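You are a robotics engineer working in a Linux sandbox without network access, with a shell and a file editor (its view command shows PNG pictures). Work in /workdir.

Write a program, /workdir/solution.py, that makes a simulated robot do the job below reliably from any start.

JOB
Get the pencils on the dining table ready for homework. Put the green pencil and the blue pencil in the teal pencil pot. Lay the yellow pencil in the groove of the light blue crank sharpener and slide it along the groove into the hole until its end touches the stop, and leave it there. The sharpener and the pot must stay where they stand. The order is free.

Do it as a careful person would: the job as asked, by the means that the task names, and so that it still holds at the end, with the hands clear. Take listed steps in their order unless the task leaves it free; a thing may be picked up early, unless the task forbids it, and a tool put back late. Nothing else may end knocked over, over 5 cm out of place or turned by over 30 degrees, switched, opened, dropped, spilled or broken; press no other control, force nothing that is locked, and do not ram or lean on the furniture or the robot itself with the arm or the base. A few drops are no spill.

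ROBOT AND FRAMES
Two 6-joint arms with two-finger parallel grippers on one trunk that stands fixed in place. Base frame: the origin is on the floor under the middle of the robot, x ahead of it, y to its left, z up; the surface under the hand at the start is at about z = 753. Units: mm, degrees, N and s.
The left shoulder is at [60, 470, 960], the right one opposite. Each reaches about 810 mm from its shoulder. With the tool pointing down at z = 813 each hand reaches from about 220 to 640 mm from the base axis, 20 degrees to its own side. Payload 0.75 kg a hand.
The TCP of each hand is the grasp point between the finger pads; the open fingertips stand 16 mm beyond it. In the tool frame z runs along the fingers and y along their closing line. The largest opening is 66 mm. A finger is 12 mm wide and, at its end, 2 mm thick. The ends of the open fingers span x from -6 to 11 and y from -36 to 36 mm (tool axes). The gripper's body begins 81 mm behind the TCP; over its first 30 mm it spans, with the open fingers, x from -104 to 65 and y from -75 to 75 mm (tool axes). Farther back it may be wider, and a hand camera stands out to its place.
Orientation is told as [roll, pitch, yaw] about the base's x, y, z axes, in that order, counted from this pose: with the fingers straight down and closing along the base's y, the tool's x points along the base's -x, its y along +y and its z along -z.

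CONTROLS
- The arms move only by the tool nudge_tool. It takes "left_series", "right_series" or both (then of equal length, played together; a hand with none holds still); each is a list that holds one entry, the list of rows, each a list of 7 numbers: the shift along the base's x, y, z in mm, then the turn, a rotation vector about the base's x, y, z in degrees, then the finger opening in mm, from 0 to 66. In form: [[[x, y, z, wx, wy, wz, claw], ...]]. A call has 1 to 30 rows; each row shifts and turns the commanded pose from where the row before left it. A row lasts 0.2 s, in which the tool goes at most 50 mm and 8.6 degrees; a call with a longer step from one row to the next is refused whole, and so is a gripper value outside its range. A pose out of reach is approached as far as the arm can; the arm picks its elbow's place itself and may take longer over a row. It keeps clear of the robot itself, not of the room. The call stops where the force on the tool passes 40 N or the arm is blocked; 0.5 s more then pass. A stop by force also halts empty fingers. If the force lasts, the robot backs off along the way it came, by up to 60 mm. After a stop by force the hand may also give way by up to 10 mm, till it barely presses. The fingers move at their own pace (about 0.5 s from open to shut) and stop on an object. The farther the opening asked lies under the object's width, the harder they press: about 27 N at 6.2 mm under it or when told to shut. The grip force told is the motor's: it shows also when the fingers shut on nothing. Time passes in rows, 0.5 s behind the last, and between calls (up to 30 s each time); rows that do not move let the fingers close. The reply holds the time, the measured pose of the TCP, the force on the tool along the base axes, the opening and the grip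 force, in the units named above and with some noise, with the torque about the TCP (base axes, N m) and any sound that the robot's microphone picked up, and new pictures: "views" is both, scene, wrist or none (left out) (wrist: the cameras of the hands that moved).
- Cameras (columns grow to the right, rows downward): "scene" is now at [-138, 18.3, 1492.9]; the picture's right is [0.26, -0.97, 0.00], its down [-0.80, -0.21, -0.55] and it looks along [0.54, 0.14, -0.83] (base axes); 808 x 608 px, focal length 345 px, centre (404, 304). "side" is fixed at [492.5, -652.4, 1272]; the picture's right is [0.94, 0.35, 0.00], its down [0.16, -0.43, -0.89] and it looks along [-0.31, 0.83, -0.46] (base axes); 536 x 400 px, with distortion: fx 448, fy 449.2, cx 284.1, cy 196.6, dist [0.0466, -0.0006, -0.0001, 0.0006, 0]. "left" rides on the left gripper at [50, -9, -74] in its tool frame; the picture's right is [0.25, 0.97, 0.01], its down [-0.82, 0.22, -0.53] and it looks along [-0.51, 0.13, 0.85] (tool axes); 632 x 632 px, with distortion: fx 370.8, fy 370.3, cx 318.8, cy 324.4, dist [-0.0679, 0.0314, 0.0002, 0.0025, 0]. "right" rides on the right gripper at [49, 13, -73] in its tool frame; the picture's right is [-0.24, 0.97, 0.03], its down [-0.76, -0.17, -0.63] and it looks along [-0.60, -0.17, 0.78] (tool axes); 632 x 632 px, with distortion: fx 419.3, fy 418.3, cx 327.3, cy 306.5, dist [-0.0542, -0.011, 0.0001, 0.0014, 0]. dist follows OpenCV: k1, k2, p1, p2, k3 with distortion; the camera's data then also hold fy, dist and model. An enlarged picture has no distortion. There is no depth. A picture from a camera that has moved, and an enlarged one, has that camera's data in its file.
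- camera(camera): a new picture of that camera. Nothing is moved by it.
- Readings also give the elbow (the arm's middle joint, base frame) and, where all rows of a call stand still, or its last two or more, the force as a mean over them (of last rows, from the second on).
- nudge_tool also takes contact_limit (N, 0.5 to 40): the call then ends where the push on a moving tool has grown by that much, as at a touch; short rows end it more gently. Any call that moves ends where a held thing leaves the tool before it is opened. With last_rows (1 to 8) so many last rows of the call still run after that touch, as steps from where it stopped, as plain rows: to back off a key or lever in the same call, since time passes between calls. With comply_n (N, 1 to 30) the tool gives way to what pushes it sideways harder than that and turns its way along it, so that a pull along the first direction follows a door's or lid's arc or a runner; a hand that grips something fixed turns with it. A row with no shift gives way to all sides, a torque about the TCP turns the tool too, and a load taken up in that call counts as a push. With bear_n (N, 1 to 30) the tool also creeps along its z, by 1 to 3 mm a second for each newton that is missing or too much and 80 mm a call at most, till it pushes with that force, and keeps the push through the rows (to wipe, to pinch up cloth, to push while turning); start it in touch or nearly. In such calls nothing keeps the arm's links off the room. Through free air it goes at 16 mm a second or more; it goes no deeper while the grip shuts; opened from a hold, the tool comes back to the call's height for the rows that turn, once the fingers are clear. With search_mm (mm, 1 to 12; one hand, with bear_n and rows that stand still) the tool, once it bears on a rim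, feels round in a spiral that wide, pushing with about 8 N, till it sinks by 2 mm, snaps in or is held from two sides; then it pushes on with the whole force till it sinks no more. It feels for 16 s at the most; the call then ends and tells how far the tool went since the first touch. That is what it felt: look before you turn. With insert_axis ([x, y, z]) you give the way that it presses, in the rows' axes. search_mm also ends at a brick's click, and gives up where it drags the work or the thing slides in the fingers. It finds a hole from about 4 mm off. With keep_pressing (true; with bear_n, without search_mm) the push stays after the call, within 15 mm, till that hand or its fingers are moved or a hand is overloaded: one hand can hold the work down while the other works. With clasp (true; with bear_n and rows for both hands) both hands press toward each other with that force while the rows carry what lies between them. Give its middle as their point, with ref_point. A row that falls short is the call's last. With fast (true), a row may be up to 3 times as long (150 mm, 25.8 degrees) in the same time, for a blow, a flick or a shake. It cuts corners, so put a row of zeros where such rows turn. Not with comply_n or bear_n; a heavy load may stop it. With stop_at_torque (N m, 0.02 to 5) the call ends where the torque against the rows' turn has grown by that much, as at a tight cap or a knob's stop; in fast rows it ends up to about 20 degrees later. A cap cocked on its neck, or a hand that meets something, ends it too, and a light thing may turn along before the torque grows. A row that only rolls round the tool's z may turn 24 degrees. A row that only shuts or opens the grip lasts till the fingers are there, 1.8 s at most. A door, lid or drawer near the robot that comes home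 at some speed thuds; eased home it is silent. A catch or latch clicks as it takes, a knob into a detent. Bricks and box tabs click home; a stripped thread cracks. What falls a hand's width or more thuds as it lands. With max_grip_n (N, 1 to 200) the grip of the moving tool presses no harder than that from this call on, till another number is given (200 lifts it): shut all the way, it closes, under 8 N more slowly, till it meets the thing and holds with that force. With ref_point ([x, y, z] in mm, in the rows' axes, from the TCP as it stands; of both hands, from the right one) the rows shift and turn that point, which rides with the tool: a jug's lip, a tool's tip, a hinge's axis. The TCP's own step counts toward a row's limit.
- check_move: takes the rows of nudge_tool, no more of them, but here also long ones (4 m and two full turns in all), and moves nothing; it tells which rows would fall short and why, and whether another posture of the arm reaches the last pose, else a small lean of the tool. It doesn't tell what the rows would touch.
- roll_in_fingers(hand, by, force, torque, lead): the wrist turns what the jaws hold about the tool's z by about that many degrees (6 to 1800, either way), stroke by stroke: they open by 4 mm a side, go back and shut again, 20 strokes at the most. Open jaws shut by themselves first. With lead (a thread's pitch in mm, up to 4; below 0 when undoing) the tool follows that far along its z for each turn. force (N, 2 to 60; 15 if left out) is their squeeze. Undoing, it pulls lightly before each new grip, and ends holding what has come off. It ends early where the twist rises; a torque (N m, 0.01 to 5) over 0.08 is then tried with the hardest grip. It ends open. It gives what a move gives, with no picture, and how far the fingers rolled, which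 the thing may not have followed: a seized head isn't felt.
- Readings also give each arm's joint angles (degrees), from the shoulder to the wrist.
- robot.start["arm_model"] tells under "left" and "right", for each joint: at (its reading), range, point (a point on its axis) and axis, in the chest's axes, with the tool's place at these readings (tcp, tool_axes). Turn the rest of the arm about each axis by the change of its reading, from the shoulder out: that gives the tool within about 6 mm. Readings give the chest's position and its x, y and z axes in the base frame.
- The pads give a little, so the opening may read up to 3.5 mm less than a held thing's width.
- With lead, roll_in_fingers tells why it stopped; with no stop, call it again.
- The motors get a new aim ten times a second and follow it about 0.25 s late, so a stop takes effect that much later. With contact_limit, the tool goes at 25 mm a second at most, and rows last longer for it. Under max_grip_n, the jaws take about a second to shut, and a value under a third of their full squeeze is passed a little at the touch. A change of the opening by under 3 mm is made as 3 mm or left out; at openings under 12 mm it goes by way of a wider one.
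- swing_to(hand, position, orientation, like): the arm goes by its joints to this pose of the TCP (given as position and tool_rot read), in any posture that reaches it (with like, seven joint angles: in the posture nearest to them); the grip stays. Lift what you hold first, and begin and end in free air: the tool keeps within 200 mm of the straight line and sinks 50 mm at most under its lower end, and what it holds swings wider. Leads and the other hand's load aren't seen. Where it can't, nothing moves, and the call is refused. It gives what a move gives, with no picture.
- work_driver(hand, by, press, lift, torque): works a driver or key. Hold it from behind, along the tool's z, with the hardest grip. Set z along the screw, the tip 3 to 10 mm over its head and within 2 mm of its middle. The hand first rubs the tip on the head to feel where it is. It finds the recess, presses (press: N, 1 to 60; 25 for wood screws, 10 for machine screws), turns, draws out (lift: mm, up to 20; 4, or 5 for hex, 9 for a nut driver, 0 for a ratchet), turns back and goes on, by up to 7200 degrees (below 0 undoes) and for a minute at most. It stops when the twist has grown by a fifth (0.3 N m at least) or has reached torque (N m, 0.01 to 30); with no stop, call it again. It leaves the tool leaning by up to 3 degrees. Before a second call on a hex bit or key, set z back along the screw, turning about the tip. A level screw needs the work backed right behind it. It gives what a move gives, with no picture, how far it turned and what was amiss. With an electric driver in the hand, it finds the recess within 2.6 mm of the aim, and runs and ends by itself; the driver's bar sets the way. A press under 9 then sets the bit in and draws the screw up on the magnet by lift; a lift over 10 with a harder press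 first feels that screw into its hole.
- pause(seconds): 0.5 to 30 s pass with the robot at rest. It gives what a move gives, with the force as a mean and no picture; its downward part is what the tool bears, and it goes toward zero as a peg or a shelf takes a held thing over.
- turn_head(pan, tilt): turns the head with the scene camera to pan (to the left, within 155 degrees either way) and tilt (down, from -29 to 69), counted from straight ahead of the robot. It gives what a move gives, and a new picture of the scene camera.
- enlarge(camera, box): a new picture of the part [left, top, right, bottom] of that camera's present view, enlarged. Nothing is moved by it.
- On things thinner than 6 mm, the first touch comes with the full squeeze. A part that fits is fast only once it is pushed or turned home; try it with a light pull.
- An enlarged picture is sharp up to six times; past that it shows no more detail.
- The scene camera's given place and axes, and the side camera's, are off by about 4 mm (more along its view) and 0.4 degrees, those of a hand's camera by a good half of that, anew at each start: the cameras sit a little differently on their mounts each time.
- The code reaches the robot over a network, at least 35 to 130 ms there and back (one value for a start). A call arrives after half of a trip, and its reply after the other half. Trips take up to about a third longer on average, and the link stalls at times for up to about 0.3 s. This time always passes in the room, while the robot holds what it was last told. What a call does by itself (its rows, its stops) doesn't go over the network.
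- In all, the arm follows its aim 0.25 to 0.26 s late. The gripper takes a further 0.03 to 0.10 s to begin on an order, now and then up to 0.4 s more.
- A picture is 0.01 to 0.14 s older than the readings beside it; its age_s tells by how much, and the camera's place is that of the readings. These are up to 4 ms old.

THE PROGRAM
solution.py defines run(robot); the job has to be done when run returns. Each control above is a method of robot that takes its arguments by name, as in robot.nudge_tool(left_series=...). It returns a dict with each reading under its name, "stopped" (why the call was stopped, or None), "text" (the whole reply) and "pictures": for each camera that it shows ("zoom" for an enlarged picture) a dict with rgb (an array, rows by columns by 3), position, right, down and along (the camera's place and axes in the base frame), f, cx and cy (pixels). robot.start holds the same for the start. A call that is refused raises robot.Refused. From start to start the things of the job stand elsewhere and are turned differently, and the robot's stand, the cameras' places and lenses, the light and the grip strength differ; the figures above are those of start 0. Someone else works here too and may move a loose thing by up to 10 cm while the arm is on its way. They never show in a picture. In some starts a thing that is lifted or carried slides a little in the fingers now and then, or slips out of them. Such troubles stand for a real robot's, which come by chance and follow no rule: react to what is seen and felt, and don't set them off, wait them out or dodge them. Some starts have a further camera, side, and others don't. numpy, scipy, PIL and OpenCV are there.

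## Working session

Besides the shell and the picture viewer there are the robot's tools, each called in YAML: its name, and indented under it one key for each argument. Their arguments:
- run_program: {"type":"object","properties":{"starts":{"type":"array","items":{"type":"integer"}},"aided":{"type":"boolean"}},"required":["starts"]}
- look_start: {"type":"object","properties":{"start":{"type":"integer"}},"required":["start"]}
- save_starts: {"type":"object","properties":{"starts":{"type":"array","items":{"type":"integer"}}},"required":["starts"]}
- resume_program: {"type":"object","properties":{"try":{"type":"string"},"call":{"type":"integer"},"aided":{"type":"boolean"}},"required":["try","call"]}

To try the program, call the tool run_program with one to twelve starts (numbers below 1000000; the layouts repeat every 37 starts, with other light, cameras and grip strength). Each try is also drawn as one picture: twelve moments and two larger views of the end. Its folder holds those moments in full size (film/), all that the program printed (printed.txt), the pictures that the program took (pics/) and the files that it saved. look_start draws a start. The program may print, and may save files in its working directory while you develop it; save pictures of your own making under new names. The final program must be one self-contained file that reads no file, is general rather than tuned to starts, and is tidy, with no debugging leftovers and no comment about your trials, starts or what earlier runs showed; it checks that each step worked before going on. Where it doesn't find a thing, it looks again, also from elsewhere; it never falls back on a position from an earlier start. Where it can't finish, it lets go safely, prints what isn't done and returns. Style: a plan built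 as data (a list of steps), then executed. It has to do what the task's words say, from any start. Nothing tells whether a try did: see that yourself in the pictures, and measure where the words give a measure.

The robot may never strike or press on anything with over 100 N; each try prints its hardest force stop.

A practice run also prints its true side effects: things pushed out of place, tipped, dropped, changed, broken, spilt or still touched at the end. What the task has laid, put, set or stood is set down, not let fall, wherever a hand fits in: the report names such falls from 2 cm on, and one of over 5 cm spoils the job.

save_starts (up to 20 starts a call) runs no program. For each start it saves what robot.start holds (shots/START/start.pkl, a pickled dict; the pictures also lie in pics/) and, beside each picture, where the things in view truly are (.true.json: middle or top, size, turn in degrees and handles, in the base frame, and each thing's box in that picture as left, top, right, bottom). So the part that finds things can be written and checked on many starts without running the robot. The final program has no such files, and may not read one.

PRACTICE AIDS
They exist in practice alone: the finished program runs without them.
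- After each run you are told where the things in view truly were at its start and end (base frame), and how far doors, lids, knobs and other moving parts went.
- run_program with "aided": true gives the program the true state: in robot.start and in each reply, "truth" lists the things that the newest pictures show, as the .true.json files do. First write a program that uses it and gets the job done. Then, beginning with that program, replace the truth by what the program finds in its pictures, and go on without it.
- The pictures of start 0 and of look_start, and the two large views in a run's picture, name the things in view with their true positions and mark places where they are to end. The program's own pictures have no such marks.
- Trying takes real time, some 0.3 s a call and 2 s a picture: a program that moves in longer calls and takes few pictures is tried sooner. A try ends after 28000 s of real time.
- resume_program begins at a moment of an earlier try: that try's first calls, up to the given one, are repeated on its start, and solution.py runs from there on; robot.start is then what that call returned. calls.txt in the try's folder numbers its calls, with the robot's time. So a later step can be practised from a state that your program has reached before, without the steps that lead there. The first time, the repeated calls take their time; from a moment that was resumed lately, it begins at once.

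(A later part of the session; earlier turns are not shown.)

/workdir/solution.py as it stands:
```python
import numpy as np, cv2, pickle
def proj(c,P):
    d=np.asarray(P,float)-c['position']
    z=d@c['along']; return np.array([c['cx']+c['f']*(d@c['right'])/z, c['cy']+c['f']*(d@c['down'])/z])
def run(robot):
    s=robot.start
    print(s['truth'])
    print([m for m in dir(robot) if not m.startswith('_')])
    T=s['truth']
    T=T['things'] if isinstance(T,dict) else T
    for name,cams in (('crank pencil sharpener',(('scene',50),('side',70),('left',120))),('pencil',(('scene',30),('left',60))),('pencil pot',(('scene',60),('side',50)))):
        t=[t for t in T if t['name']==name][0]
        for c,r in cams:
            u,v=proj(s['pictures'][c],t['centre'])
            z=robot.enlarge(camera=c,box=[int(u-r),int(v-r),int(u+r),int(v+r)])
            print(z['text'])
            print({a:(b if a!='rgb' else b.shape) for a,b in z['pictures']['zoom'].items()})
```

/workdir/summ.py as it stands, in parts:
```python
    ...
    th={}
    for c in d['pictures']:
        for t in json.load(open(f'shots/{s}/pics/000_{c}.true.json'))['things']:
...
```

run_program:
  starts: [0]
  aided: true

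```text
start 0: the program ran to its end; ended at 1 s after 7 calls; force stops 0; side effects: none; picture: runs/002_start0/film.png
truly, at the start (base frame, mm): coloured pencil middle [411.0, -106.0, 756.0], turned 126.0 degrees; pencil pot middle [402.0, 11.0, 800.0], turned -25.0 degrees; coloured pencil middle [336.0, -84.0, 756.0], turned -106.0 degrees; pencil middle [415.0, 116.0, 756.0], turned -53.0 degrees; sharpener bore top [422.0, 210.0, 803.0], turned -101.0 degrees; crank pencil sharpener middle [443.0, 206.0, 803.0], turned -101.0 degrees; sharpener crank middle [546.0, 186.0, 793.0], turned to -0.0 degrees (shut 0.0, open 360.0)
truly, at the end (base frame, mm): coloured pencil middle [411.0, -106.0, 756.0], turned 126.0 degrees; pencil pot middle [402.0, 11.0, 800.0], turned -25.0 degrees; coloured pencil middle [336.0, -84.0, 756.0], turned -106.0 degrees; pencil middle [415.0, 116.0, 756.0], turned -53.0 degrees; sharpener bore top [422.0, 210.0, 803.0], turned -101.0 degrees; crank pencil sharpener middle [443.0, 206.0, 803.0], turned -101.0 degrees; sharpener crank middle [546.0, 186.0, 793.0], turned to -0.0 degrees (shut 0.0, open 360.0)
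truly, parts that move: sharpener crank turns from 0 (shut) to 360 (open) degrees: -0 at the start, -0 to -0 on the way, -0 at the end
ncil sharpener', 'centre': [443.0, 206.0, 803.0], 'size': [80.0, 165.0, 100.0], 'yaw': -101.0, 'tilt': 0, 'foot_top_z': [753.0, 853.0]}, {'name': 'sharpener crank', 'centre': [546.0, 186.0, 793.0], 'handles': [[567.0, 182.0, 783.0]], 'moves': 'turns', 'axis': [-0.98, 0.19, 0.0], 'pivot': [524.0, 191.0, 818.0], 'now': -0.0, 'shut_open': [0.0, 360.0]}]
['Refused', 'start']
6.08 times; it has an f, cx and cy of its own
{'position': array([-138. ,   18.3, 1492.9]), 'right': array([ 0.2566, -0.9665,  0.    ]), 'down': array([-0.8045, -0.2136, -0.5543]), 'along': array([ 0.5357,  0.1422, -0.8323]), 'f': 2100.2, 'cx': 483.0, 'cy': 595.8, 'age_s': 0.016, 'rgb': (608, 808, 3)}
2.84 times; it has an f, cx and cy of its own
{'position': array([ 492.5, -652.4, 1272. ]), 'right': array([0.9354, 0.3537, 0.    ]), 'down': array([ 0.1641, -0.4339, -0.8859]), 'along': array([-0.3134,  0.8286, -0.4639]), 'f': 1272.0, 'cx': -75.6, 'cy': 151.4, 'age_s': 0.037, 'rgb': (396, 536, 3)}
2.59 times; it has an f, cx and cy of its own
{'position': array([ 276.8,  127.7, 1107.9]), 'right': array([-2.513e-01,  9.679e-01,  4.000e-04]), 'down': array([0.8242, 0.2138, 0.5244]), 'along': array([ 0.5075,  0.1321, -0.8514]), 'f': 960.6, 'cx': 223.4, 'cy': 335.8, 'age_s': 0.025, 'rgb': (632, 632, 3)}
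10.13 times; it has an f, cx and cy of its own
{'position': array([-138. ,   18.3, 1492.9]), 'right': array([ 0.2566, -0.9665,  0.    ]), 'down': array([-0.8045, -0.2136, -0.5543]), 'along': array([ 0.5357,  0.1422, -0.8324]), 'f': 3500.4, 'cx': 231.7, 'cy': 526.9, 'age_s': 0.04, 'rgb': (608, 808, 3)}
5.17 times; it has an f, cx and cy of its own
{'position': array([ 276.8,  127.7, 1107.9]), 'right': array([-2.513e-01,  9.679e-01,  4.000e-04]), 'down': array([0.8242, 0.2138, 0.5244]), 'along': array([ 0.5075,  0.1321, -0.8514]), 'f': 1916.5, 'cx': 562.6, 'cy': 706.3, 'age_s': 0.016, 'rgb': (632, 632, 3)}
5.07 times; it has an f, cx and cy of its own
{'position': array([-138. ,   18.3, 1492.9]), 'right': array([ 0.2566, -0.9665,  0.    ]), 'down': array([-0.8045, -0.2136, -0.5543]), 'along': array([ 0.5357,  0.1422, -0.8324]), 'f': 1750.2, 'cx': 110.1, 'cy': 405.3, 'age_s': 0.028, 'rgb': (608, 808, 3)}
3.98 times; it has an f, cx and cy of its own
{'position': array([ 492.5, -652.4, 1272. ]), 'right': array([0.9354, 0.3537, 0.    ]), 'down': array([ 0.1641, -0.4339, -0.8859]), 'along': array([-0.3134,  0.8286, -0.4639]), 'f': 1782.6, 'cx': -64.4, 'cy': -57.0, 'age_s': 0.039, 'rgb': (396, 536, 3)}
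```

```bash
cd /workdir; ls -R runs/002_start0; cat runs/002_start0/calls.txt; python3 -c "
import cv2,numpy as np,glob
fs=sorted(glob.glob('runs/002_start0/pics/*zoom*.png'));print(fs)
ims=[cv2.imread(f) for f in fs]
def pad(i): 
    o=np.zeros((632,808,3),np.uint8);o[:i.shape[0],:i.shape[1]]=i;return o
ims=[pad(i) for i in ims]
cv2.imwrite('my/m.png',np.vstack([np.hstack(ims[:2]),np.hstack([ims[2],ims[5]])]))
cv2.imwrite('my/m2.png',np.hstack([ims[3],ims[4]]))
"
```

```text
runs/002_start0:
calls.txt
film
film.png
pics
printed.txt
solution.py

runs/002_start0/film:
00_0s.png
01_0s.png
02_0s.png
03_0s.png
04_0s.png
05_0s.png
06_1s.png
07_1s.png
08_1s.png
09_1s.png
10_1s.png
11_1s.png

runs/002_start0/pics:
000_left.json
000_left.png
000_right.json
000_right.png
000_scene.json
000_scene.png
000_side.json
000_side.png
001_zoom.json
001_zoom.png
002_zoom.json
002_zoom.png
003_zoom.json
003_zoom.png
004_zoom.json
004_zoom.png
005_zoom.json
005_zoom.png
006_zoom.json
006_zoom.png
007_zoom.json
007_zoom.png
1 0.1 s enlarge
2 0.2 s enlarge
3 0.3 s enlarge
4 0.4 s enlarge
5 0.5 s enlarge
6 0.6 s enlarge
7 0.7 s enlarge
['runs/002_start0/pics/001_zoom.png', 'runs/002_start0/pics/002_zoom.png', 'runs/002_start0/pics/003_zoom.png', 'runs/002_start0/pics/004_zoom.png', 'runs/002_start0/pics/005_zoom.png', 'runs/002_start0/pics/006_zoom.png', 'runs/002_start0/pics/007_zoom.png']
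```

View /workdir/my/m.png

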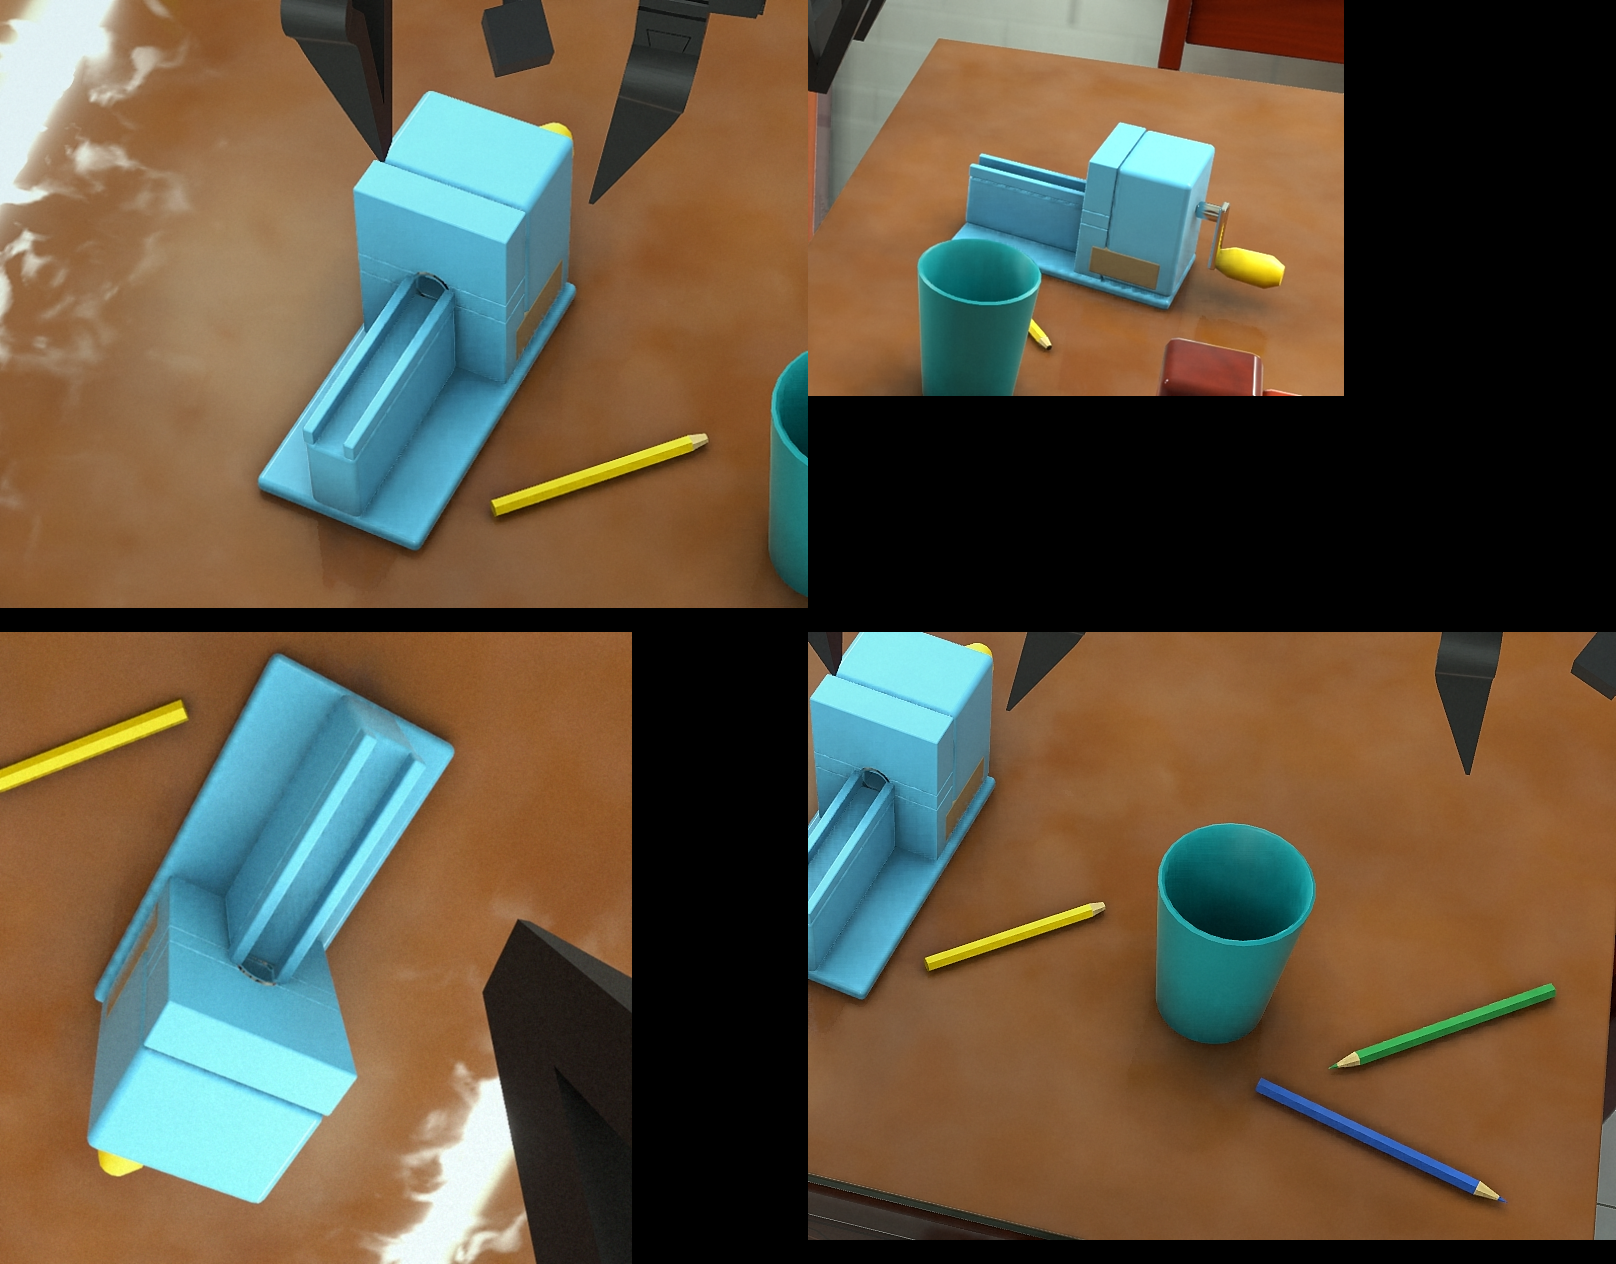

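View /workdir/my/m2.png

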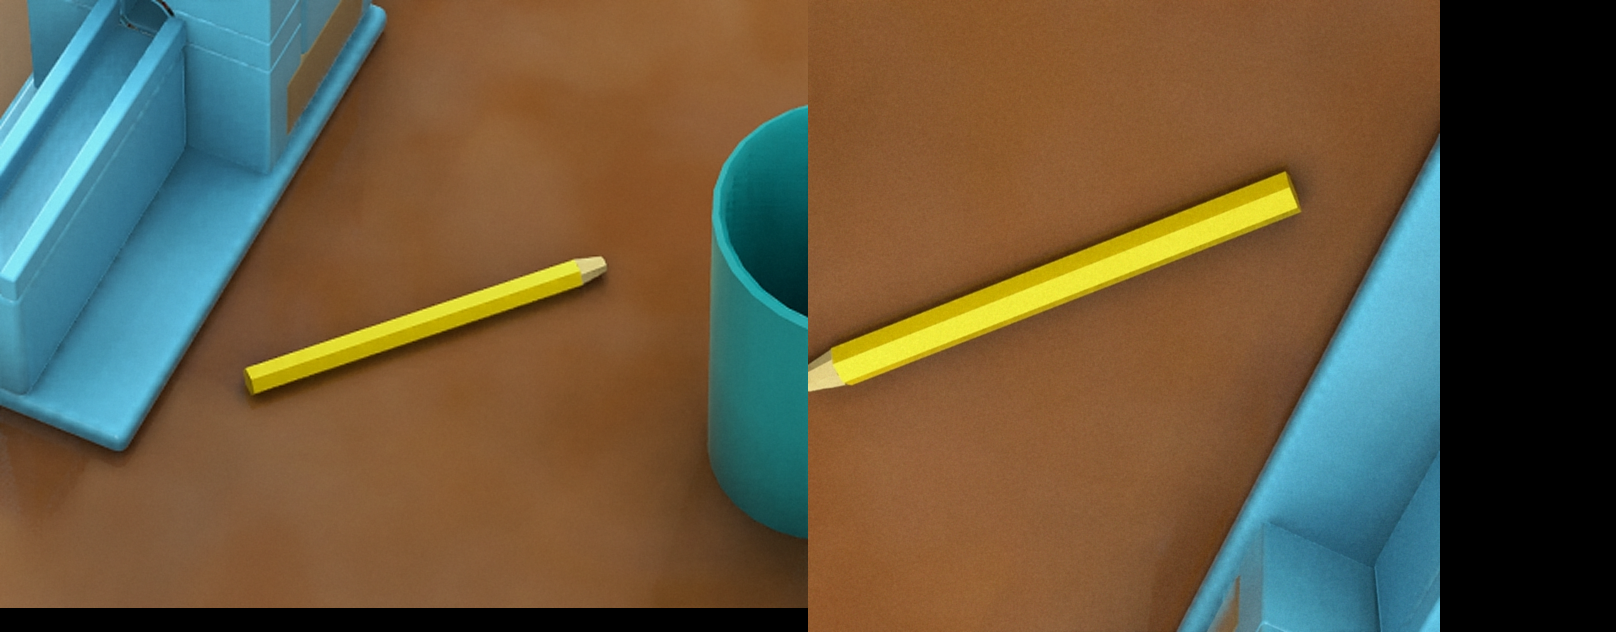

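```bash
cd /workdir; cat > probe_lib.py <<'E'
import numpy as np, cv2, pickle
from scipy.spatial.transform import Rotation as Ro
np.set_printoptions(precision=1,suppress=True,linewidth=200)
R0=np.diag([-1.,1,-1])
def Rof(rpy): return Ro.from_euler('xyz',rpy,degrees=True).as_matrix()@R0
def rv(R): return Ro.from_matrix(R).as_rotvec(degrees=True)
def proj(c,P):
    d=np.asarray(P,float)-c['position']
    z=d@c['along']; return np.array([c['cx']+c['f']*(d@c['right'])/z, c['cy']+c['f']*(d@c['down'])/z])
class A:
    def __init__(s,robot,h):
        s.r=robot;s.h=h;s.last=robot.start;s.cp=s.p.copy();s.cR=s.R.copy();s.w=66
    @property
    def p(s): return np.array(s.last[s.h+'_position'])
    @property
    def R(s): return Rof(s.last[s.h+'_tool_rot'])
    def step(s,d,w=(0,0,0),claw=None,n=None,still=0,tag='',**k):
        d=np.array(d,float);w=np.array(w,float)
        if claw is not None: s.w=claw
        n=n or int(max(1,np.ceil(np.linalg.norm(d)/25),np.ceil(np.linalg.norm(w)/7)))
        rows=[[*(d/n),*(w/n),s.w]]*n+[[0]*6+[s.w]]*still
        s.last=s.r.nudge_tool(**{s.h+'_series':[[list(map(float,r)) for r in rows]]},**k)
        s.cp=s.cp+d;s.cR=Ro.from_rotvec(w,degrees=True).as_matrix()@s.cR
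        L=s.last
        print(tag,'t',L['time'],'d',d,'p',s.p,'err',s.p-s.cp,'rerr',rv(s.R@s.cR.T),'F',L[s.h+'_force'],'w',L[s.h+'_width'],L[s.h+'_grip_force'],L['stopped'] or '')
        return L
    def go(s,p,rpy,**k):
        return s.step(np.array(p)-s.cp,rv(Rof(rpy)@s.cR.T),**k)
E
cat probe_lib.py > solution.py; cat >> solution.py <<'E'
def run(robot):
    s=robot.start
    T=s['truth']
    sh=[t for t in T if t['name']=='crank pencil sharpener'][0]
    c=np.array(sh['centre']);z0=sh['foot_top_z'][0]
    L=A(robot,'left');log=[s]
    for dp,rpy,w in [((-40,0,220),(0,0,0),66),((-40,0,150),(0,0,0),66),((-40,0,150),(0,0,-45),66),((-40,0,150),(0,0,-90),66),((-40,0,150),(0,0,45),66),((-40,0,150),(0,0,90),66),((-40,0,150),(0,0,0),66),((-60,0,150),(0,-25,0),66),((-40,0,170),(0,20,0),66),((-40,0,150),(25,0,0),66),((-40,0,150),(-25,0,0),66),((-90,0,100),(0,0,0),66),((-90,0,80),(0,0,0),30),((-90,0,80),(0,0,0),0),((-90,0,150),(0,0,0),66),((-90,-150,170),(0,0,30),66),((-130,100,150),(0,0,-30),66)]:
        L.go([c[0]+dp[0],c[1]+dp[1],z0+dp[2]],rpy,claw=w,still=3,views='wrist');log.append(L.last)
    print(L.last['text'])
    L.go([c[0]-90,c[1],z0+100],(0,0,0),still=3,views='wrist');log.append(L.last)
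    for ax in range(3):
        for sg in (1,-1):
            for i in range(6):
                d=np.zeros(3);d[ax]=sg*1.5
                L.step(d,still=1,views='wrist' if i%2 else 'none')
                if i%2: log.append(L.last)
    L.step([0,0,0],still=10)
    L.step([0,0,0],still=10)
    pickle.dump(log,open('log.pkl','wb'))
E
```

```text
(no output)
```

run_program:
  starts: [0]
  aided: true

```text
start 0: the program ran to its end; ended at 88 s after 56 calls; force stops 0; side effects: none; picture: runs/003_start0/film.png
truly, at the start (base frame, mm): coloured pencil middle [411.0, -106.0, 756.0], turned 126.0 degrees; pencil pot middle [402.0, 11.0, 800.0], turned -25.0 degrees; coloured pencil middle [336.0, -84.0, 756.0], turned -106.0 degrees; pencil middle [415.0, 116.0, 756.0], turned -53.0 degrees; sharpener bore top [422.0, 210.0, 803.0], turned -101.0 degrees; crank pencil sharpener middle [443.0, 206.0, 803.0], turned -101.0 degrees; sharpener crank middle [546.0, 186.0, 793.0], turned to -0.0 degrees (shut 0.0, open 360.0)
truly, at the end (base frame, mm): coloured pencil middle [411.0, -106.0, 756.0], turned 126.0 degrees; pencil pot middle [402.0, 11.0, 800.0], turned -25.0 degrees; coloured pencil middle [336.0, -84.0, 756.0], turned -106.0 degrees; pencil middle [415.0, 116.0, 756.0], turned -53.0 degrees; sharpener bore top [422.0, 210.0, 803.0], turned -101.0 degrees; crank pencil sharpener middle [443.0, 206.0, 803.0], turned -101.0 degrees; sharpener crank middle [546.0, 186.0, 793.0], turned to -0.0 degrees (shut 0.0, open 360.0)
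truly, parts that move: sharpener crank turns from 0 (shut) to 360 (open) degrees: -0 at the start, -0 to -0 on the way, -0 at the end
4.0 d [0.  1.5 0. ] p [349.6 217.6 847.6] err [-3.4  2.6 -5.4] rerr [0.7 1.  0.3] F [10.7, -9.6, -4.8] w 65.8 0.1 
 t 65.1 d [ 0.  -1.5  0. ] p [349.6 217.5 847.6] err [-3.4  4.  -5.4] rerr [0.7 1.  0.3] F [7.8, -7.3, -3.4] w 65.8 0.0 
 t 66.1 d [ 0.  -1.5  0. ] p [349.4 217.3 847.6] err [-3.6  5.3 -5.4] rerr [0.7 1.  0.2] F [1.5, -0.8, -4.6] w 65.8 0.0 
 t 67.1 d [ 0.  -1.5  0. ] p [348.3 216.1 847.4] err [-4.7  5.6 -5.6] rerr [0.7 1.  0.2] F [-0.2, 0.7, -4.7] w 65.8 0.0 
 t 68.1 d [ 0.  -1.5  0. ] p [348.1 215.3 847.7] err [-4.9  6.3 -5.3] rerr [0.7 1.  0.2] F [-2.1, 2.5, -5.9] w 65.8 0.0 
 t 69.1 d [ 0.  -1.5  0. ] p [348.9 212.6 849.4] err [-4.1  5.1 -3.6] rerr [0.4 0.7 0.2] F [-2.8, 3.9, -5.8] w 65.8 0.0 
 t 70.1 d [ 0.  -1.5  0. ] p [349.4 211.4 850.3] err [-3.6  5.4 -2.7] rerr [0.3 0.6 0.2] F [-2.9, 4.5, -5.9] w 65.8 0.2 
 t 71.1 d [0.  0.  1.5] p [349.7 210.9 850.9] err [-3.3  4.9 -3.6] rerr [0.4 0.6 0.2] F [-3.0, 4.0, -5.2] w 65.8 0.1 
 t 72.1 d [0.  0.  1.5] p [350.  211.  851.8] err [-3.   5.  -4.2] rerr [0.4 0.7 0.2] F [-2.0, 3.2, -6.6] w 65.8 0.1 
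 t 73.1 d [0.  0.  1.5] p [349.7 211.3 852.3] err [-3.3  5.3 -5.2] rerr [0.6 0.9 0.2] F [-2.1, 2.3, -8.1] w 65.8 0.0 
 t 74.1 d [0.  0.  1.5] p [349.6 210.8 853.2] err [-3.4  4.8 -5.8] rerr [0.7 1.  0.2] F [-2.1, 3.7, -7.9] w 65.8 0.1 
 t 75.2 d [0.  0.  1.5] p [349.3 211.  853.2] err [-3.7  5.  -7.3] rerr [0.7 1.  0.2] F [0.6, -0.3, -8.4] w 65.8 0.0 
 t 76.2 d [0.  0.  1.5] p [348.6 211.1 853.8] err [-4.4  5.1 -8.2] rerr [0.9 1.2 0.2] F [0.5, 0.5, -9.7] w 65.8 0.0 
 t 77.2 d [ 0.   0.  -1.5] p [348.4 210.8 853.8] err [-4.6  4.8 -6.7] rerr [0.9 1.2 0.2] F [3.7, -1.7, -6.7] w 65.8 0.1 
 t 78.2 d [ 0.   0.  -1.5] p [348.4 210.8 853.8] err [-4.6  4.8 -5.2] rerr [0.9 1.2 0.2] F [0.5, -0.5, -5.1] w 65.8 0.2 
 t 79.2 d [ 0.   0.  -1.5] p [349.  210.3 853.6] err [-4.   4.3 -3.9] rerr [0.7 1.  0.2] F [1.8, -1.1, -2.7] w 65.8 0.0 
 t 80.2 d [ 0.   0.  -1.5] p [349.9 209.2 853.5] err [-3.1  3.2 -2.5] rerr [0.5 0.7 0.2] F [4.9, -2.4, -0.9] w 65.8 0.0 
 t 81.2 d [ 0.   0.  -1.5] p [350.7 208.8 853.4] err [-2.3  2.8 -1.1] rerr [0.3 0.6 0.2] F [6.8, -5.7, 0.6] w 65.8 0.1 
 t 82.2 d [ 0.   0.  -1.5] p [351.5 208.4 853.2] err [-1.5  2.4  0.2] rerr [0.1 0.3 0.2] F [6.0, -6.6, 0.5] w 65.8 0.1 
 t 85.0 d [0. 0. 0.] p [351.5 208.4 853.2] err [-1.5  2.4  0.2] rerr [0.1 0.3 0.2] F [6.9, -5.8, 0.9] w 65.8 0.0 
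 t 87.8 d [0. 0. 0.] p [351.5 208.4 853.2] err [-1.5  2.4  0.2] rerr [0.1 0.3 0.2] F [7.2, -6.5, 1.4] w 65.8 0.1
```

```bash
cd /workdir; head -62 runs/003_start0/printed.txt; python3 -c "
import cv2,numpy as np,glob
fs=sorted(glob.glob('runs/003_start0/pics/*left.png'))[1:]
ims=[cv2.resize(cv2.imread(f),(420,420),interpolation=cv2.INTER_AREA) for f in fs[:16]]
cv2.imwrite('my/m.png',np.vstack([np.hstack(ims[i*4:i*4+4]) for i in range(4)]))
"
```

```text
 t 2.2 d [ 76.   69.1 -60.9] p [400.  205.  980.6] err [-3.  -1.   7.6] rerr [-0.6 -0.5  0.1] F [1.4, -0.5, 5.9] w 66.1 0.1 
 t 4.0 d [  0.   0. -70.] p [401.9 206.7 910.1] err [-1.1  0.7  7.1] rerr [-0.6 -0.5  0.1] F [0.6, -0.9, 6.5] w 66.1 0.0 
 t 6.7 d [0. 0. 0.] p [400.2 207.6 906.7] err [-2.8  1.6  3.7] rerr [-0.7  0.6  0.2] F [-7.8, 5.3, -0.2] w 66.1 0.0 
 t 9.3 d [0. 0. 0.] p [400.1 207.9 906.9] err [-2.9  1.9  3.9] rerr [-0.2  1.4  0.1] F [-12.8, 9.8, -1.2] w 66.1 0.2 
 t 14.5 d [0. 0. 0.] p [400.9 208.1 902.7] err [-2.1  2.1 -0.3] rerr [ 0.7 -0.3 -0.2] F [1.2, -0.6, -0.7] w 66.1 0.0 
 t 17.1 d [0. 0. 0.] p [400.2 207.5 904.9] err [-2.8  1.5  1.9] rerr [ 1.2 -0.1 -0.5] F [-8.7, 6.1, -1.7] w 66.1 0.0 
 t 21.0 d [0. 0. 0.] p [401.  206.8 903.8] err [-2.   0.8  0.8] rerr [-0.1  0.3  0.1] F [0.2, -1.3, 0.7] w 66.1 0.0 
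 t 23.0 d [-20.   0.   0.] p [381.7 208.2 895.2] err [-1.3  2.2 -7.8] rerr [ 1.   1.  -0.1] F [10.4, -12.4, -3.3] w 66.1 0.0 
 t 25.6 d [20.  0. 20.] p [400.3 207.2 927.5] err [-2.7  1.2  4.5] rerr [-0.4 -0.3  0.2] F [-13.7, 9.8, -1.0] w 66.1 0.2 
 t 27.8 d [  0.   0. -20.] p [403.2 207.3 910.1] err [0.2 1.3 7.1] rerr [-0.9 -0.2 -0.3] F [-0.9, 0.8, 4.2] w 66.1 0.1 
 t 30.7 d [0. 0. 0.] p [400.6 206.8 894.6] err [-2.4  0.8 -8.4] rerr [0.3 1.5 0.2] F [14.4, -8.1, -3.2] w 66.1 0.0 
 t 32.7 d [-50.   0. -50.] p [353.4 205.6 861.6] err [ 0.4 -0.4  8.6] rerr [-1.1 -0.9  0.2] F [-2.8, 3.6, 2.8] w 66.1 0.1 
 t 34.1 d [  0.   0. -20.] p [352.7 206.2 841.9] err [-0.3  0.2  8.9] rerr [-0.9 -0.7  0.2] F [1.9, -1.3, 6.3] w 30.0 0.1 
 t 35.7 d [0. 0. 0.] p [352.2 206.5 840.1] err [-0.8  0.5  7.1] rerr [-0.7 -0.5  0.2] F [-3.2, 2.5, 4.4] w 0.0 21.2 
 t 37.5 d [ 0.  0. 70.] p [349.  210.  893.2] err [-4.   4.  -9.8] rerr [0.8 1.3 0.3] F [0.0, -0.9, -9.8] w 65.8 0.2 
 t 40.2 d [   0. -150.   20.] p [353.6  60.8 925.4] err [0.6 4.8 2.4] rerr [ 0.1 -0.6 -0.2] F [-10.8, 16.9, -2.8] w 65.8 0.1 
 t 43.6 d [-40. 250. -20.] p [312.3 306.5 901.9] err [-0.7  0.5 -1.1] rerr [-0.3  1.5  0. ] F [12.2, -9.3, -2.4] w 65.8 0.0 
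time: 43.6
left_position: [312.3, 306.5, 901.9]
left_tool_rot: [-1.0, 1.1, -30.0]
left_force: [12.2, -9.3, -2.4]
left_mean force: [11.52, -8.57, -1.82]
left_moment: [0.26, 0.31, -0.04]
left_width: 65.8
left_grip_force: 0.0
left_joint angles: [32.3, -1.7, 0.0, 123.9, 1.2, 58.9, 1.6]
left_elbow: [102.8, 443.0, 1262.0]
right_position: [341.5, -92.7, 1032.7]
right_tool_rot: [-0.6, 0.5, 0.1]
right_force: [0.5, 1.1, 0.6]
right_mean force: [0.46, 0.82, 0.96]
right_moment: [-0.19, 0.05, -0.03]
right_width: 66.1
right_grip_force: 0.1
right_joint angles: [53.3, 23.5, 0.0, 62.5, 0.0, 94.8, 53.1]
right_elbow: [164.0, -330.0, 1211.0]
left joints allow a turn about the tool's z of: [170.0, -170.0]
chest position: [-0.0, -0.0, 959.8]
chest axes: [[1.0, 0.0, 0.0], [0.0, 1.0, 0.0], [0.0, 0.0, 1.0]]
head pan, tilt: [14.9, 56.3]
 t 45.8 d [  40. -100.  -50.] p [351.4 209.2 858.4] err [-1.6  3.2  5.4] rerr [-0.4 -0.2  0.2] F [-9.9, 10.1, 0.9] w 65.8 0.0 
 t 46.8 d [1.5 0.  0. ] p [352.7 208.2 858.9] err [-1.8  2.2  5.9] rerr [-0.5 -0.3  0.2] F [-10.0, 10.1, -0.5] w 65.8 0.1 
 t 47.8 d [1.5 0.  0. ] p [352.4 208.2 857.8] err [-3.6  2.2  4.8] rerr [-0.4 -0.2  0.2] F [-11.3, 8.8, 0.9] w 65.8 0.1 
 t 48.8 d [1.5 0.  0. ] p [354.8 207.6 858. ] err [-2.7  1.6  5. ] rerr [-0.5 -0.3  0.3] F [-10.1, 8.3, 1.6] w 65.8 0.1 
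 t 49.8 d [1.5 0.  0. ] p [357.  207.9 858.2] err [-2.   1.9  5.2] rerr [-0.5 -0.3  0.3] F [-10.9, 9.0, 1.2] w 65.8 0.1 
 t 50.8 d [1.5 0.  0. ] p [358.4 207.9 858.7] err [-2.1  1.9  5.7] rerr [-0.5 -0.3  0.3] F [-10.9, 8.6, 0.8] w 65.8 0.0 
 t 51.8 d [1.5 0.  0. ] p [359.5 208.  858.4] err [-2.5  2.   5.4] rerr [-0.4 -0.3  0.3] F [-10.5, 8.7, 0.5] w 65.8 0.0 
 t 52.9 d [-1.5  0.   0. ] p [359.5 208.  858.3] err [-1.   2.   5.3] rerr [-0.4 -0.2  0.3] F [-5.1, 5.4, 1.2] w 65.8 0.0 
 t 53.9 d [-1.5  0.   0. ] p [359.5 208.  858.3] err [0.5 2.  5.3] rerr [-0.4 -0.2  0.3] F [1.0, 0.0, 3.4] w 65.8 0.1 
 t 55.0 d [-1.5  0.   0. ] p [357.5 207.4 857.6] err [0.  1.4 4.6] rerr [-0.3 -0.2  0.2] F [4.3, -2.7, 4.3] w 65.8 0.0 
 t 56.0 d [-1.5  0.   0. ] p [355.2 208.2 855.6] err [-0.8  2.2  2.6] rerr [-0.1  0.1  0.2] F [5.0, -4.3, 1.8] w 65.8 0.1 
 t 57.0 d [-1.5  0.   0. ] p [353.6 208.6 854.3] err [-0.9  2.6  1.3] rerr [-0.   0.2  0.2] F [6.4, -4.5, 1.5] w 65.8 0.1 
 t 58.0 d [-1.5  0.   0. ] p [353.  208.  854.3] err [0.  2.  1.3] rerr [-0.   0.2  0.2] F [7.1, -4.9, 0.0] w 65.8 0.1 
 t 59.0 d [0.  1.5 0. ] p [351.3 208.9 852.8] err [-1.7  1.4 -0.2] rerr [0.2 0.4 0.2] F [7.3, -7.0, 0.4] w 65.8 0.1 
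 t 60.0 d [0.  1.5 0. ] p [350.3 210.  851.8] err [-2.7  1.  -1.2] rerr [0.3 0.5 0.3] F [7.3, -7.5, 0.0] w 65.8 0.0 
 t 61.0 d [0.  1.5 0. ] p [350.3 211.6 850.9] err [-2.7  1.1 -2.1] rerr [0.4 0.6 0.3] F [8.6, -8.2, -1.7] w 65.8 0.1 
 t 62.0 d [0.  1.5 0. ] p [350.1 213.5 849.7] err [-2.9  1.5 -3.3] rerr [0.5 0.8 0.3] F [10.0, -9.6, -2.4] w 65.8 0.1 
 t 63.0 d [0.  1.5 0. ] p [349.8 214.8 848.9] err [-3.2  1.3 -4.1] rerr [0.6 0.8 0.3] F [10.2, -11.0, -2.5] w 65.8 0.1 
 t 64.0 d [0.  1.5 0. ] p [349.6 217.6 847.6] err [-3.4  2.6 -5.4] rerr [0.7 1.  0.3] F [10.7, -9.6, -4.8] w 65.8 0.1 
 t 65.1 d [ 0.  -1.5  0. ] p [349.6 217.5 847.6] err [-3.4  4.  -5.4] rerr [0.7 1.  0.3] F [7.8, -7.3, -3.4] w 65.8 0.0 
 t 66.1 d [ 0.  -1.5  0. ] p [349.4 217.3 847.6] err [-3.6  5.3 -5.4] rerr [0.7 1.  0.2] F [1.5, -0.8, -4.6] w 65.8 0.0 
 t 67.1 d [ 0.  -1.5  0. ] p [348.3 216.1 847.4] err [-4.7  5.6 -5.6] rerr [0.7 1.  0.2] F [-0.2, 0.7, -4.7] w 65.8 0.0 
```

View /workdir/my/m.png

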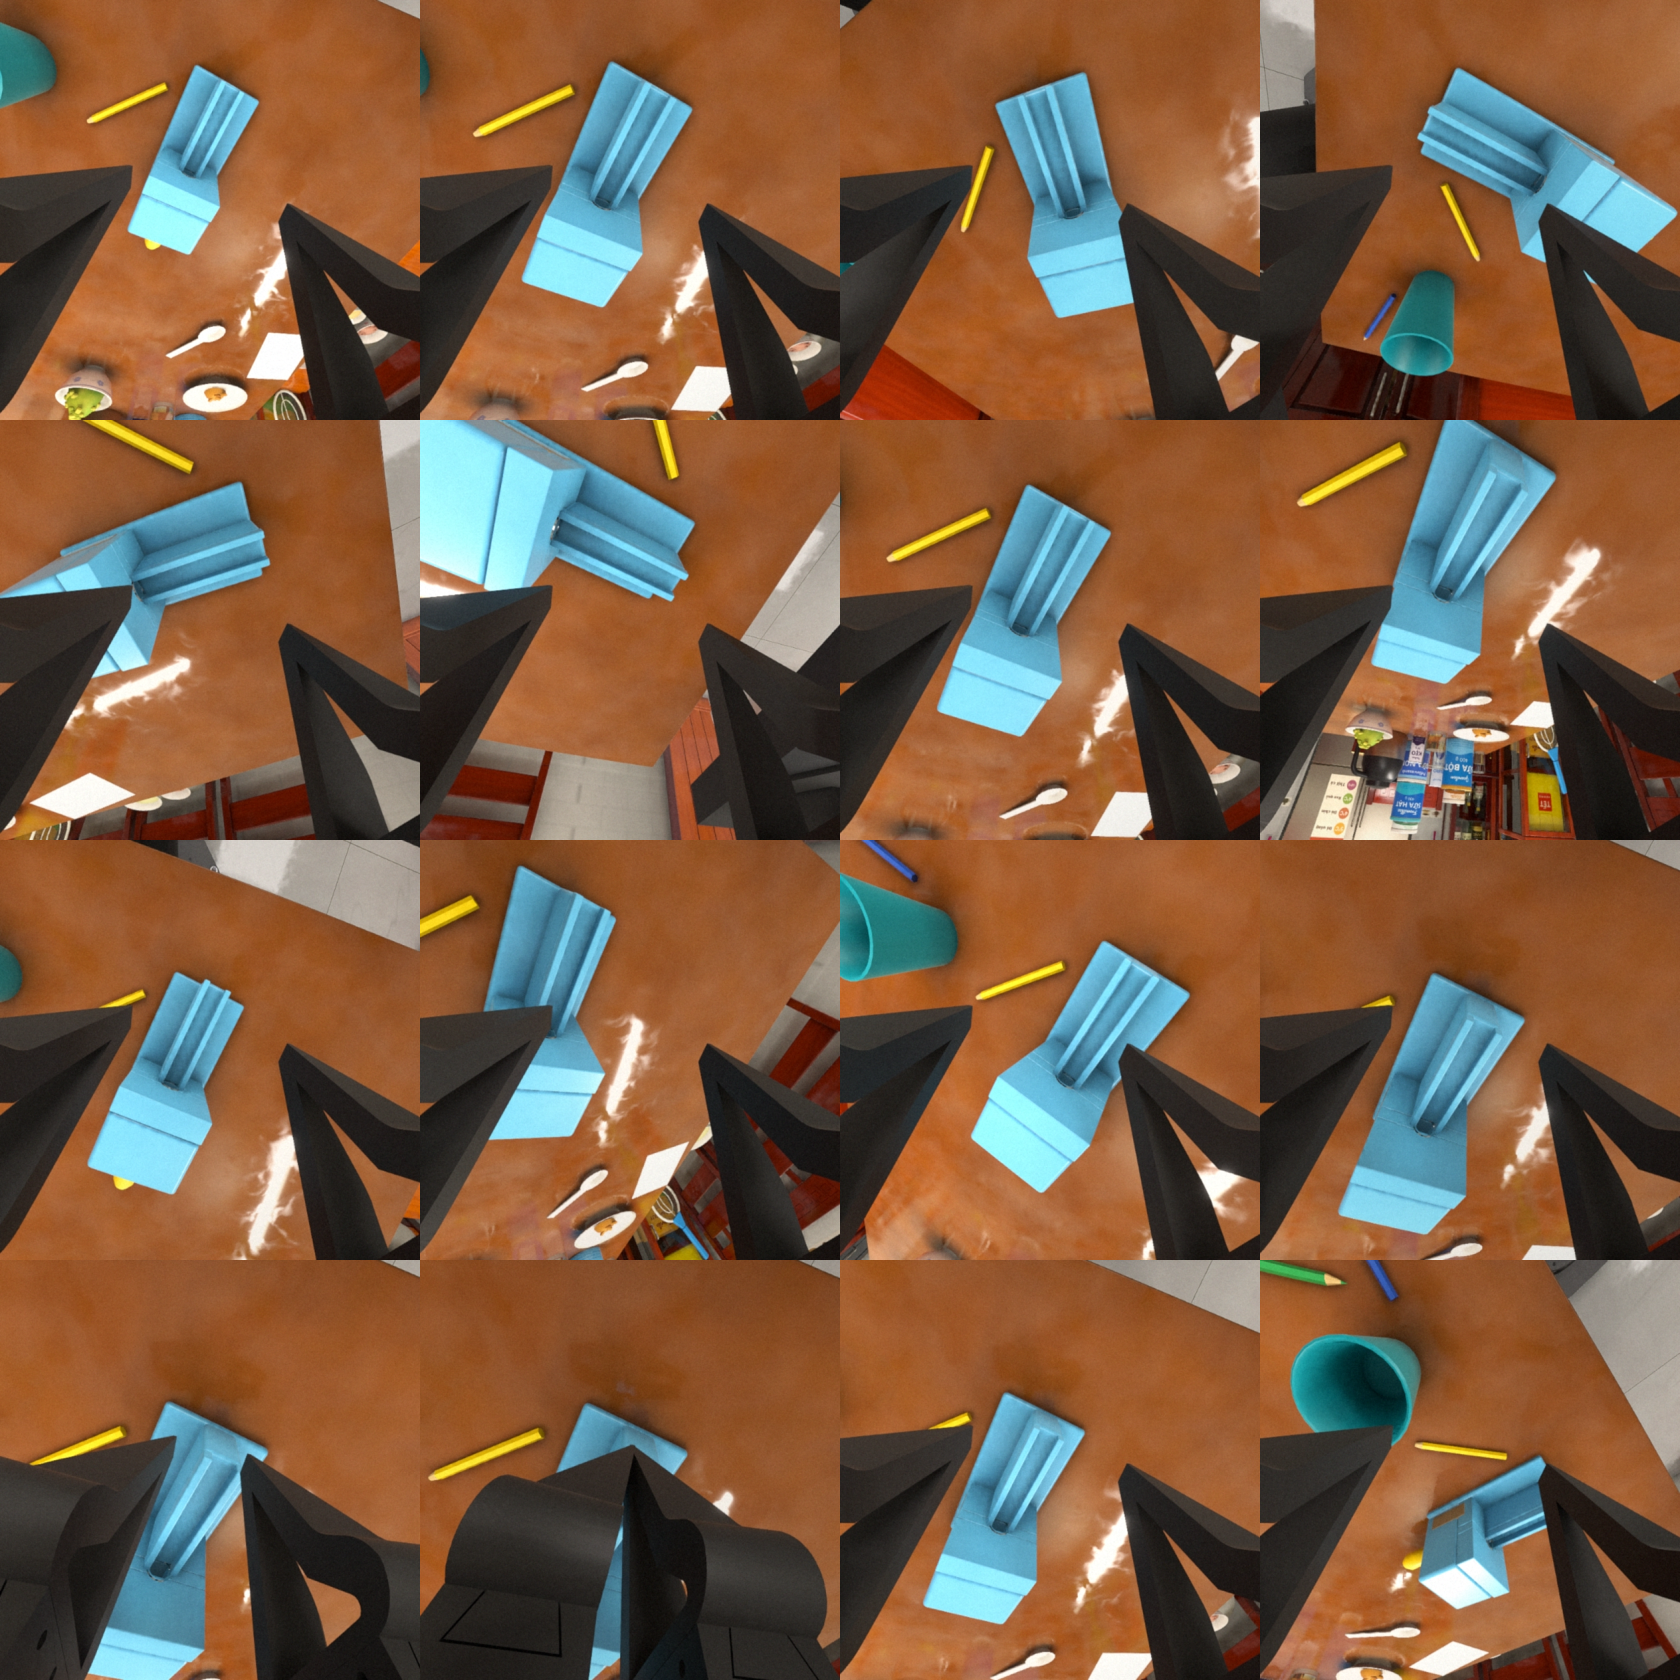

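```bash
cd /workdir; cat > kin.py <<'E'
import numpy as np
from scipy.spatial.transform import Rotation as Ro
np.set_printoptions(precision=2,suppress=True,linewidth=200)
R0=np.diag([-1.,1,-1])
def Rof(rpy): return Ro.from_euler('xyz',rpy,degrees=True).as_matrix()@R0
def rv(R): return Ro.from_matrix(R).as_rotvec(degrees=True)
def rot(v): return Ro.from_rotvec(v,degrees=True).as_matrix()
J6=[0,1,3,4,5,6]
class Kin:
    def __init__(s,start,h):
        m=start['arm_model'][h];s.at=np.array(m['at'])[J6];s.pt=np.array(m['point'])[J6]+[0,0,960];s.ax=np.array(m['axis'])[J6];s.ax/=np.linalg.norm(s.ax,axis=1)[:,None]
        s.tcp=np.array(m['tcp'])+[0,0,960];s.Rt=Ro.from_matrix(np.array(m['tool_axes']).T).as_matrix();s.rng=np.array(m['range'])[J6]
    def fk(s,q,jac=False):
        R=np.eye(3);t=np.zeros(3);P=[];A=[]
        for i in range(6):
            P.append(R@s.pt[i]+t);A.append(R@s.ax[i])
            Ri=rot(s.ax[i]*(q[i]-s.at[i]));t=t+R@(s.pt[i]-Ri@s.pt[i]);R=R@Ri
        p=R@s.tcp+t
        if jac:
            J=np.vstack([np.radians(np.cross(A,p-np.array(P))).T,np.array(A).T]);return p,R@s.Rt,J
        return p,R@s.Rt
    def ik(s,p,R,q):
        q=np.array(q,float)
        for i in range(20):
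            a,b,J=s.fk(q,True);e=np.r_[p-a,rv(R@b.T)]
            q+=np.linalg.solve(J,e)
            if np.abs(e).max()<1e-4:break
        return q
E
python3 - <<'E'
import pickle,re
from kin import *
log=pickle.load(open('/workdir/runs/003_start0/log.pkl','rb'))
K=Kin(log[0],'left')
for L in log[:18:3]:
    q=np.array(L['left_joint angles'])[J6];p,R=K.fk(q)
    c=L['pictures']['left'];Rr=Rof(L['left_tool_rot'])
    print(q,p-L['left_position'],rv(R@Rr.T),Rr.T@(c['position']-L['left_position']),Rr.T@c['along']*100)
q=K.at
for line in open('/workdir/runs/003_start0/printed.txt'):
    if not line.startswith(' t'):continue
    v=[np.array(x.replace(',',' ').split(),float) for x in re.findall(r'\[([^\]]*)\]',line)]
    t=float(line.split()[1])
    Lm=min(log,key=lambda L:abs(L['time']-t));q=np.array(Lm['left_joint angles'])[J6]
    _,_,J=K.fk(q,True)
    print(t,v[0],np.linalg.solve(J,np.r_[v[2],v[3]]))
E
```

```text
[51.3 13.8 76.9  0.  90.  51.2] [ 0.04 -0.1  -0.12] [ 0.04 -0.01 -0.06] [ 50.72  -8.46 -73.72] [-51.34  12.49  84.9 ]
[37.2 19.  94.2  1.  66.9 -8. ] [-0.08  0.13 -0.32] [-0.    0.04  0.04] [ 50.95  -8.34 -73.87] [-51.45  12.48  84.83]
[ 38.1  19.5  93.7  -1.1  67.4 127.9] [0.26 0.14 0.14] [ 0.01 -0.05 -0.09] [ 50.9   -8.49 -73.57] [-51.23  12.44  84.97]
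[32.6 28.4 77.1 10.9 91.1 31.4] [ 0.09  0.34 -0.04] [-0.01  0.04  0.06] [ 50.99  -8.27 -73.78] [-51.41  12.36  84.88]
[ 41.9  16.5 107.9   0.3  54.2  41.9] [-0.09  0.17 -0.04] [-0.02 -0.02  0.02] [ 50.97  -8.24 -73.77] [-51.39  12.45  84.87]
[ 41.8  14.  104.6   0.4  62.9  41.9] [-0.11  0.11  0.2 ] [-0.06  0.    0.04] [ 51.03  -8.31 -73.68] [-51.36  12.37  84.91]
2.2 [ 76.   69.1 -60.9] [ 0.27 -1.11  0.15  0.17  0.2   0.34]
4.0 [  0.   0. -70.] [-0.06 -1.2   0.4   0.19  0.04 -0.04]
6.7 [0. 0. 0.] [-0.37 -0.79  0.48  1.    0.38 -0.56]
9.3 [0. 0. 0.] [-0.43 -0.28 -0.35  1.07  1.63 -0.72]
14.5 [0. 0. 0.] [ 0.29 -0.37  0.65 -0.8  -0.08  0.42]
17.1 [0. 0. 0.] [ 0.54 -0.28  0.07 -1.08  0.89  0.45]
21.0 [0. 0. 0.] [-0.04 -0.31  0.32  0.28  0.17 -0.06]
23.0 [-20.   0.   0.] [-0.13  1.    0.05  0.32  0.22 -0.54]
25.6 [20.  0. 20.] [-0.04 -1.17  1.    0.21 -0.32  0.05]
27.8 [  0.   0. -20.] [-0.27 -1.23  0.42  0.3  -0.17 -0.68]
30.7 [0. 0. 0.] [-0.12  1.1   0.13  0.42  0.28 -0.03]
32.7 [-50.   0. -50.] [-0.1  -1.58  0.52  0.27 -0.35 -0.06]
34.1 [  0.   0. -20.] [-0.09 -1.66  0.6   0.26 -0.06 -0.05]
35.7 [0. 0. 0.] [-0.07 -1.39  0.59  0.24 -0.04 -0.02]
37.5 [ 0.  0. 70.] [-0.19  0.82  0.93  0.31 -0.25 -0.04]
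40.2 [   0. -150.   20.] [-0.16 -1.07  1.37 -0.56 -0.57 -0.24]
43.6 [-40. 250. -20.] [-0.7   0.65 -0.5   1.2   0.98 -1.33]
45.8 [  40. -100.  -50.] [-0.28 -1.32  0.84  0.2   0.07 -0.19]
46.8 [1.5 0.  0. ] [-0.15 -1.37  0.8   0.21  0.01 -0.07]
47.8 [1.5 0.  0. ] [ 0.03 -1.38  1.08  0.2  -0.12  0.11]
48.8 [1.5 0.  0. ] [ 0.   -1.31  0.93  0.21 -0.17  0.18]
49.8 [1.5 0.  0. ] [-0.1  -1.28  0.84  0.22 -0.12  0.07]
50.8 [1.5 0.  0. ] [-0.09 -1.35  0.83  0.21 -0.04  0.08]
51.8 [1.5 0.  0. ] [-0.03 -1.33  0.89  0.12 -0.04  0.2 ]
52.9 [-1.5  0.   0. ] [-0.21 -1.11  0.55  0.21  0.14 -0.02]
53.9 [-1.5  0.   0. ] [-0.35 -0.93  0.27  0.21  0.25 -0.17]
55.0 [-1.5  0.   0. ] [-0.2  -0.83  0.26  0.11  0.22 -0.06]
56.0 [-1.5  0.   0. ] [-0.23 -0.59  0.35  0.17  0.26 -0.13]
57.0 [-1.5  0.   0. ] [-0.26 -0.43  0.39  0.16  0.19 -0.16]
58.0 [-1.5  0.   0. ] [-0.29 -0.27  0.12  0.16  0.29 -0.18]
59.0 [0.  1.5 0. ] [-0.05 -0.08  0.18  0.14  0.33  0.07]
60.0 [0.  1.5 0. ] [0.1  0.03 0.24 0.14 0.3  0.32]
61.0 [0.  1.5 0. ] [0.09 0.2  0.19 0.13 0.33 0.31]
62.0 [0.  1.5 0. ] [0.03 0.39 0.17 0.2  0.37 0.22]
63.0 [0.  1.5 0. ] [0.12 0.5  0.18 0.11 0.32 0.36]
64.0 [0.  1.5 0. ] [-0.03  0.62  0.31  0.16  0.28  0.17]
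65.1 [ 0.  -1.5  0. ] [-0.19  0.48  0.54  0.16  0.2   0.02]
66.1 [ 0.  -1.5  0. ] [-0.31  0.33  0.78  0.15  0.1  -0.2 ]
67.1 [ 0.  -1.5  0. ] [-0.24  0.19  1.05  0.16 -0.03 -0.13]
68.1 [ 0.  -1.5  0. ] [-0.29  0.07  1.18  0.17 -0.03 -0.19]
69.1 [ 0.  -1.5  0. ] [-0.25 -0.14  1.11  0.2  -0.17 -0.17]
70.1 [ 0.  -1.5  0. ] [-0.33 -0.31  1.14  0.21 -0.19 -0.26]
71.1 [0.  0.  1.5] [-0.27 -0.09  1.    0.12 -0.2  -0.14]
72.1 [0.  0.  1.5] [-0.34  0.04  0.94  0.2  -0.19 -0.26]
73.1 [0.  0.  1.5] [-0.34  0.24  0.86  0.18 -0.02 -0.24]
74.1 [0.  0.  1.5] [-0.27  0.41  0.72  0.17  0.08 -0.17]
75.2 [0.  0.  1.5] [-0.26  0.52  0.9   0.17 -0.21 -0.16]
76.2 [0.  0.  1.5] [-0.19  0.68  0.85  0.16 -0.04 -0.09]
77.2 [ 0.   0.  -1.5] [-0.14  0.53  0.75  0.16  0.21 -0.03]
78.2 [ 0.   0.  -1.5] [-0.14  0.36  0.67  0.16  0.47 -0.03]
79.2 [ 0.   0.  -1.5] [-0.15  0.19  0.64  0.18  0.39 -0.06]
80.2 [ 0.   0.  -1.5] [-0.1   0.05  0.51  0.12  0.29  0.04]
81.2 [ 0.   0.  -1.5] [-0.17 -0.08  0.39  0.22  0.33 -0.1 ]
82.2 [ 0.   0.  -1.5] [-0.18 -0.28  0.41  0.15  0.16 -0.07]
85.0 [0. 0. 0.] [-0.18 -0.28  0.41  0.15  0.16 -0.07]
87.8 [0. 0. 0.] [-0.18 -0.28  0.41  0.15  0.16 -0.07]
```

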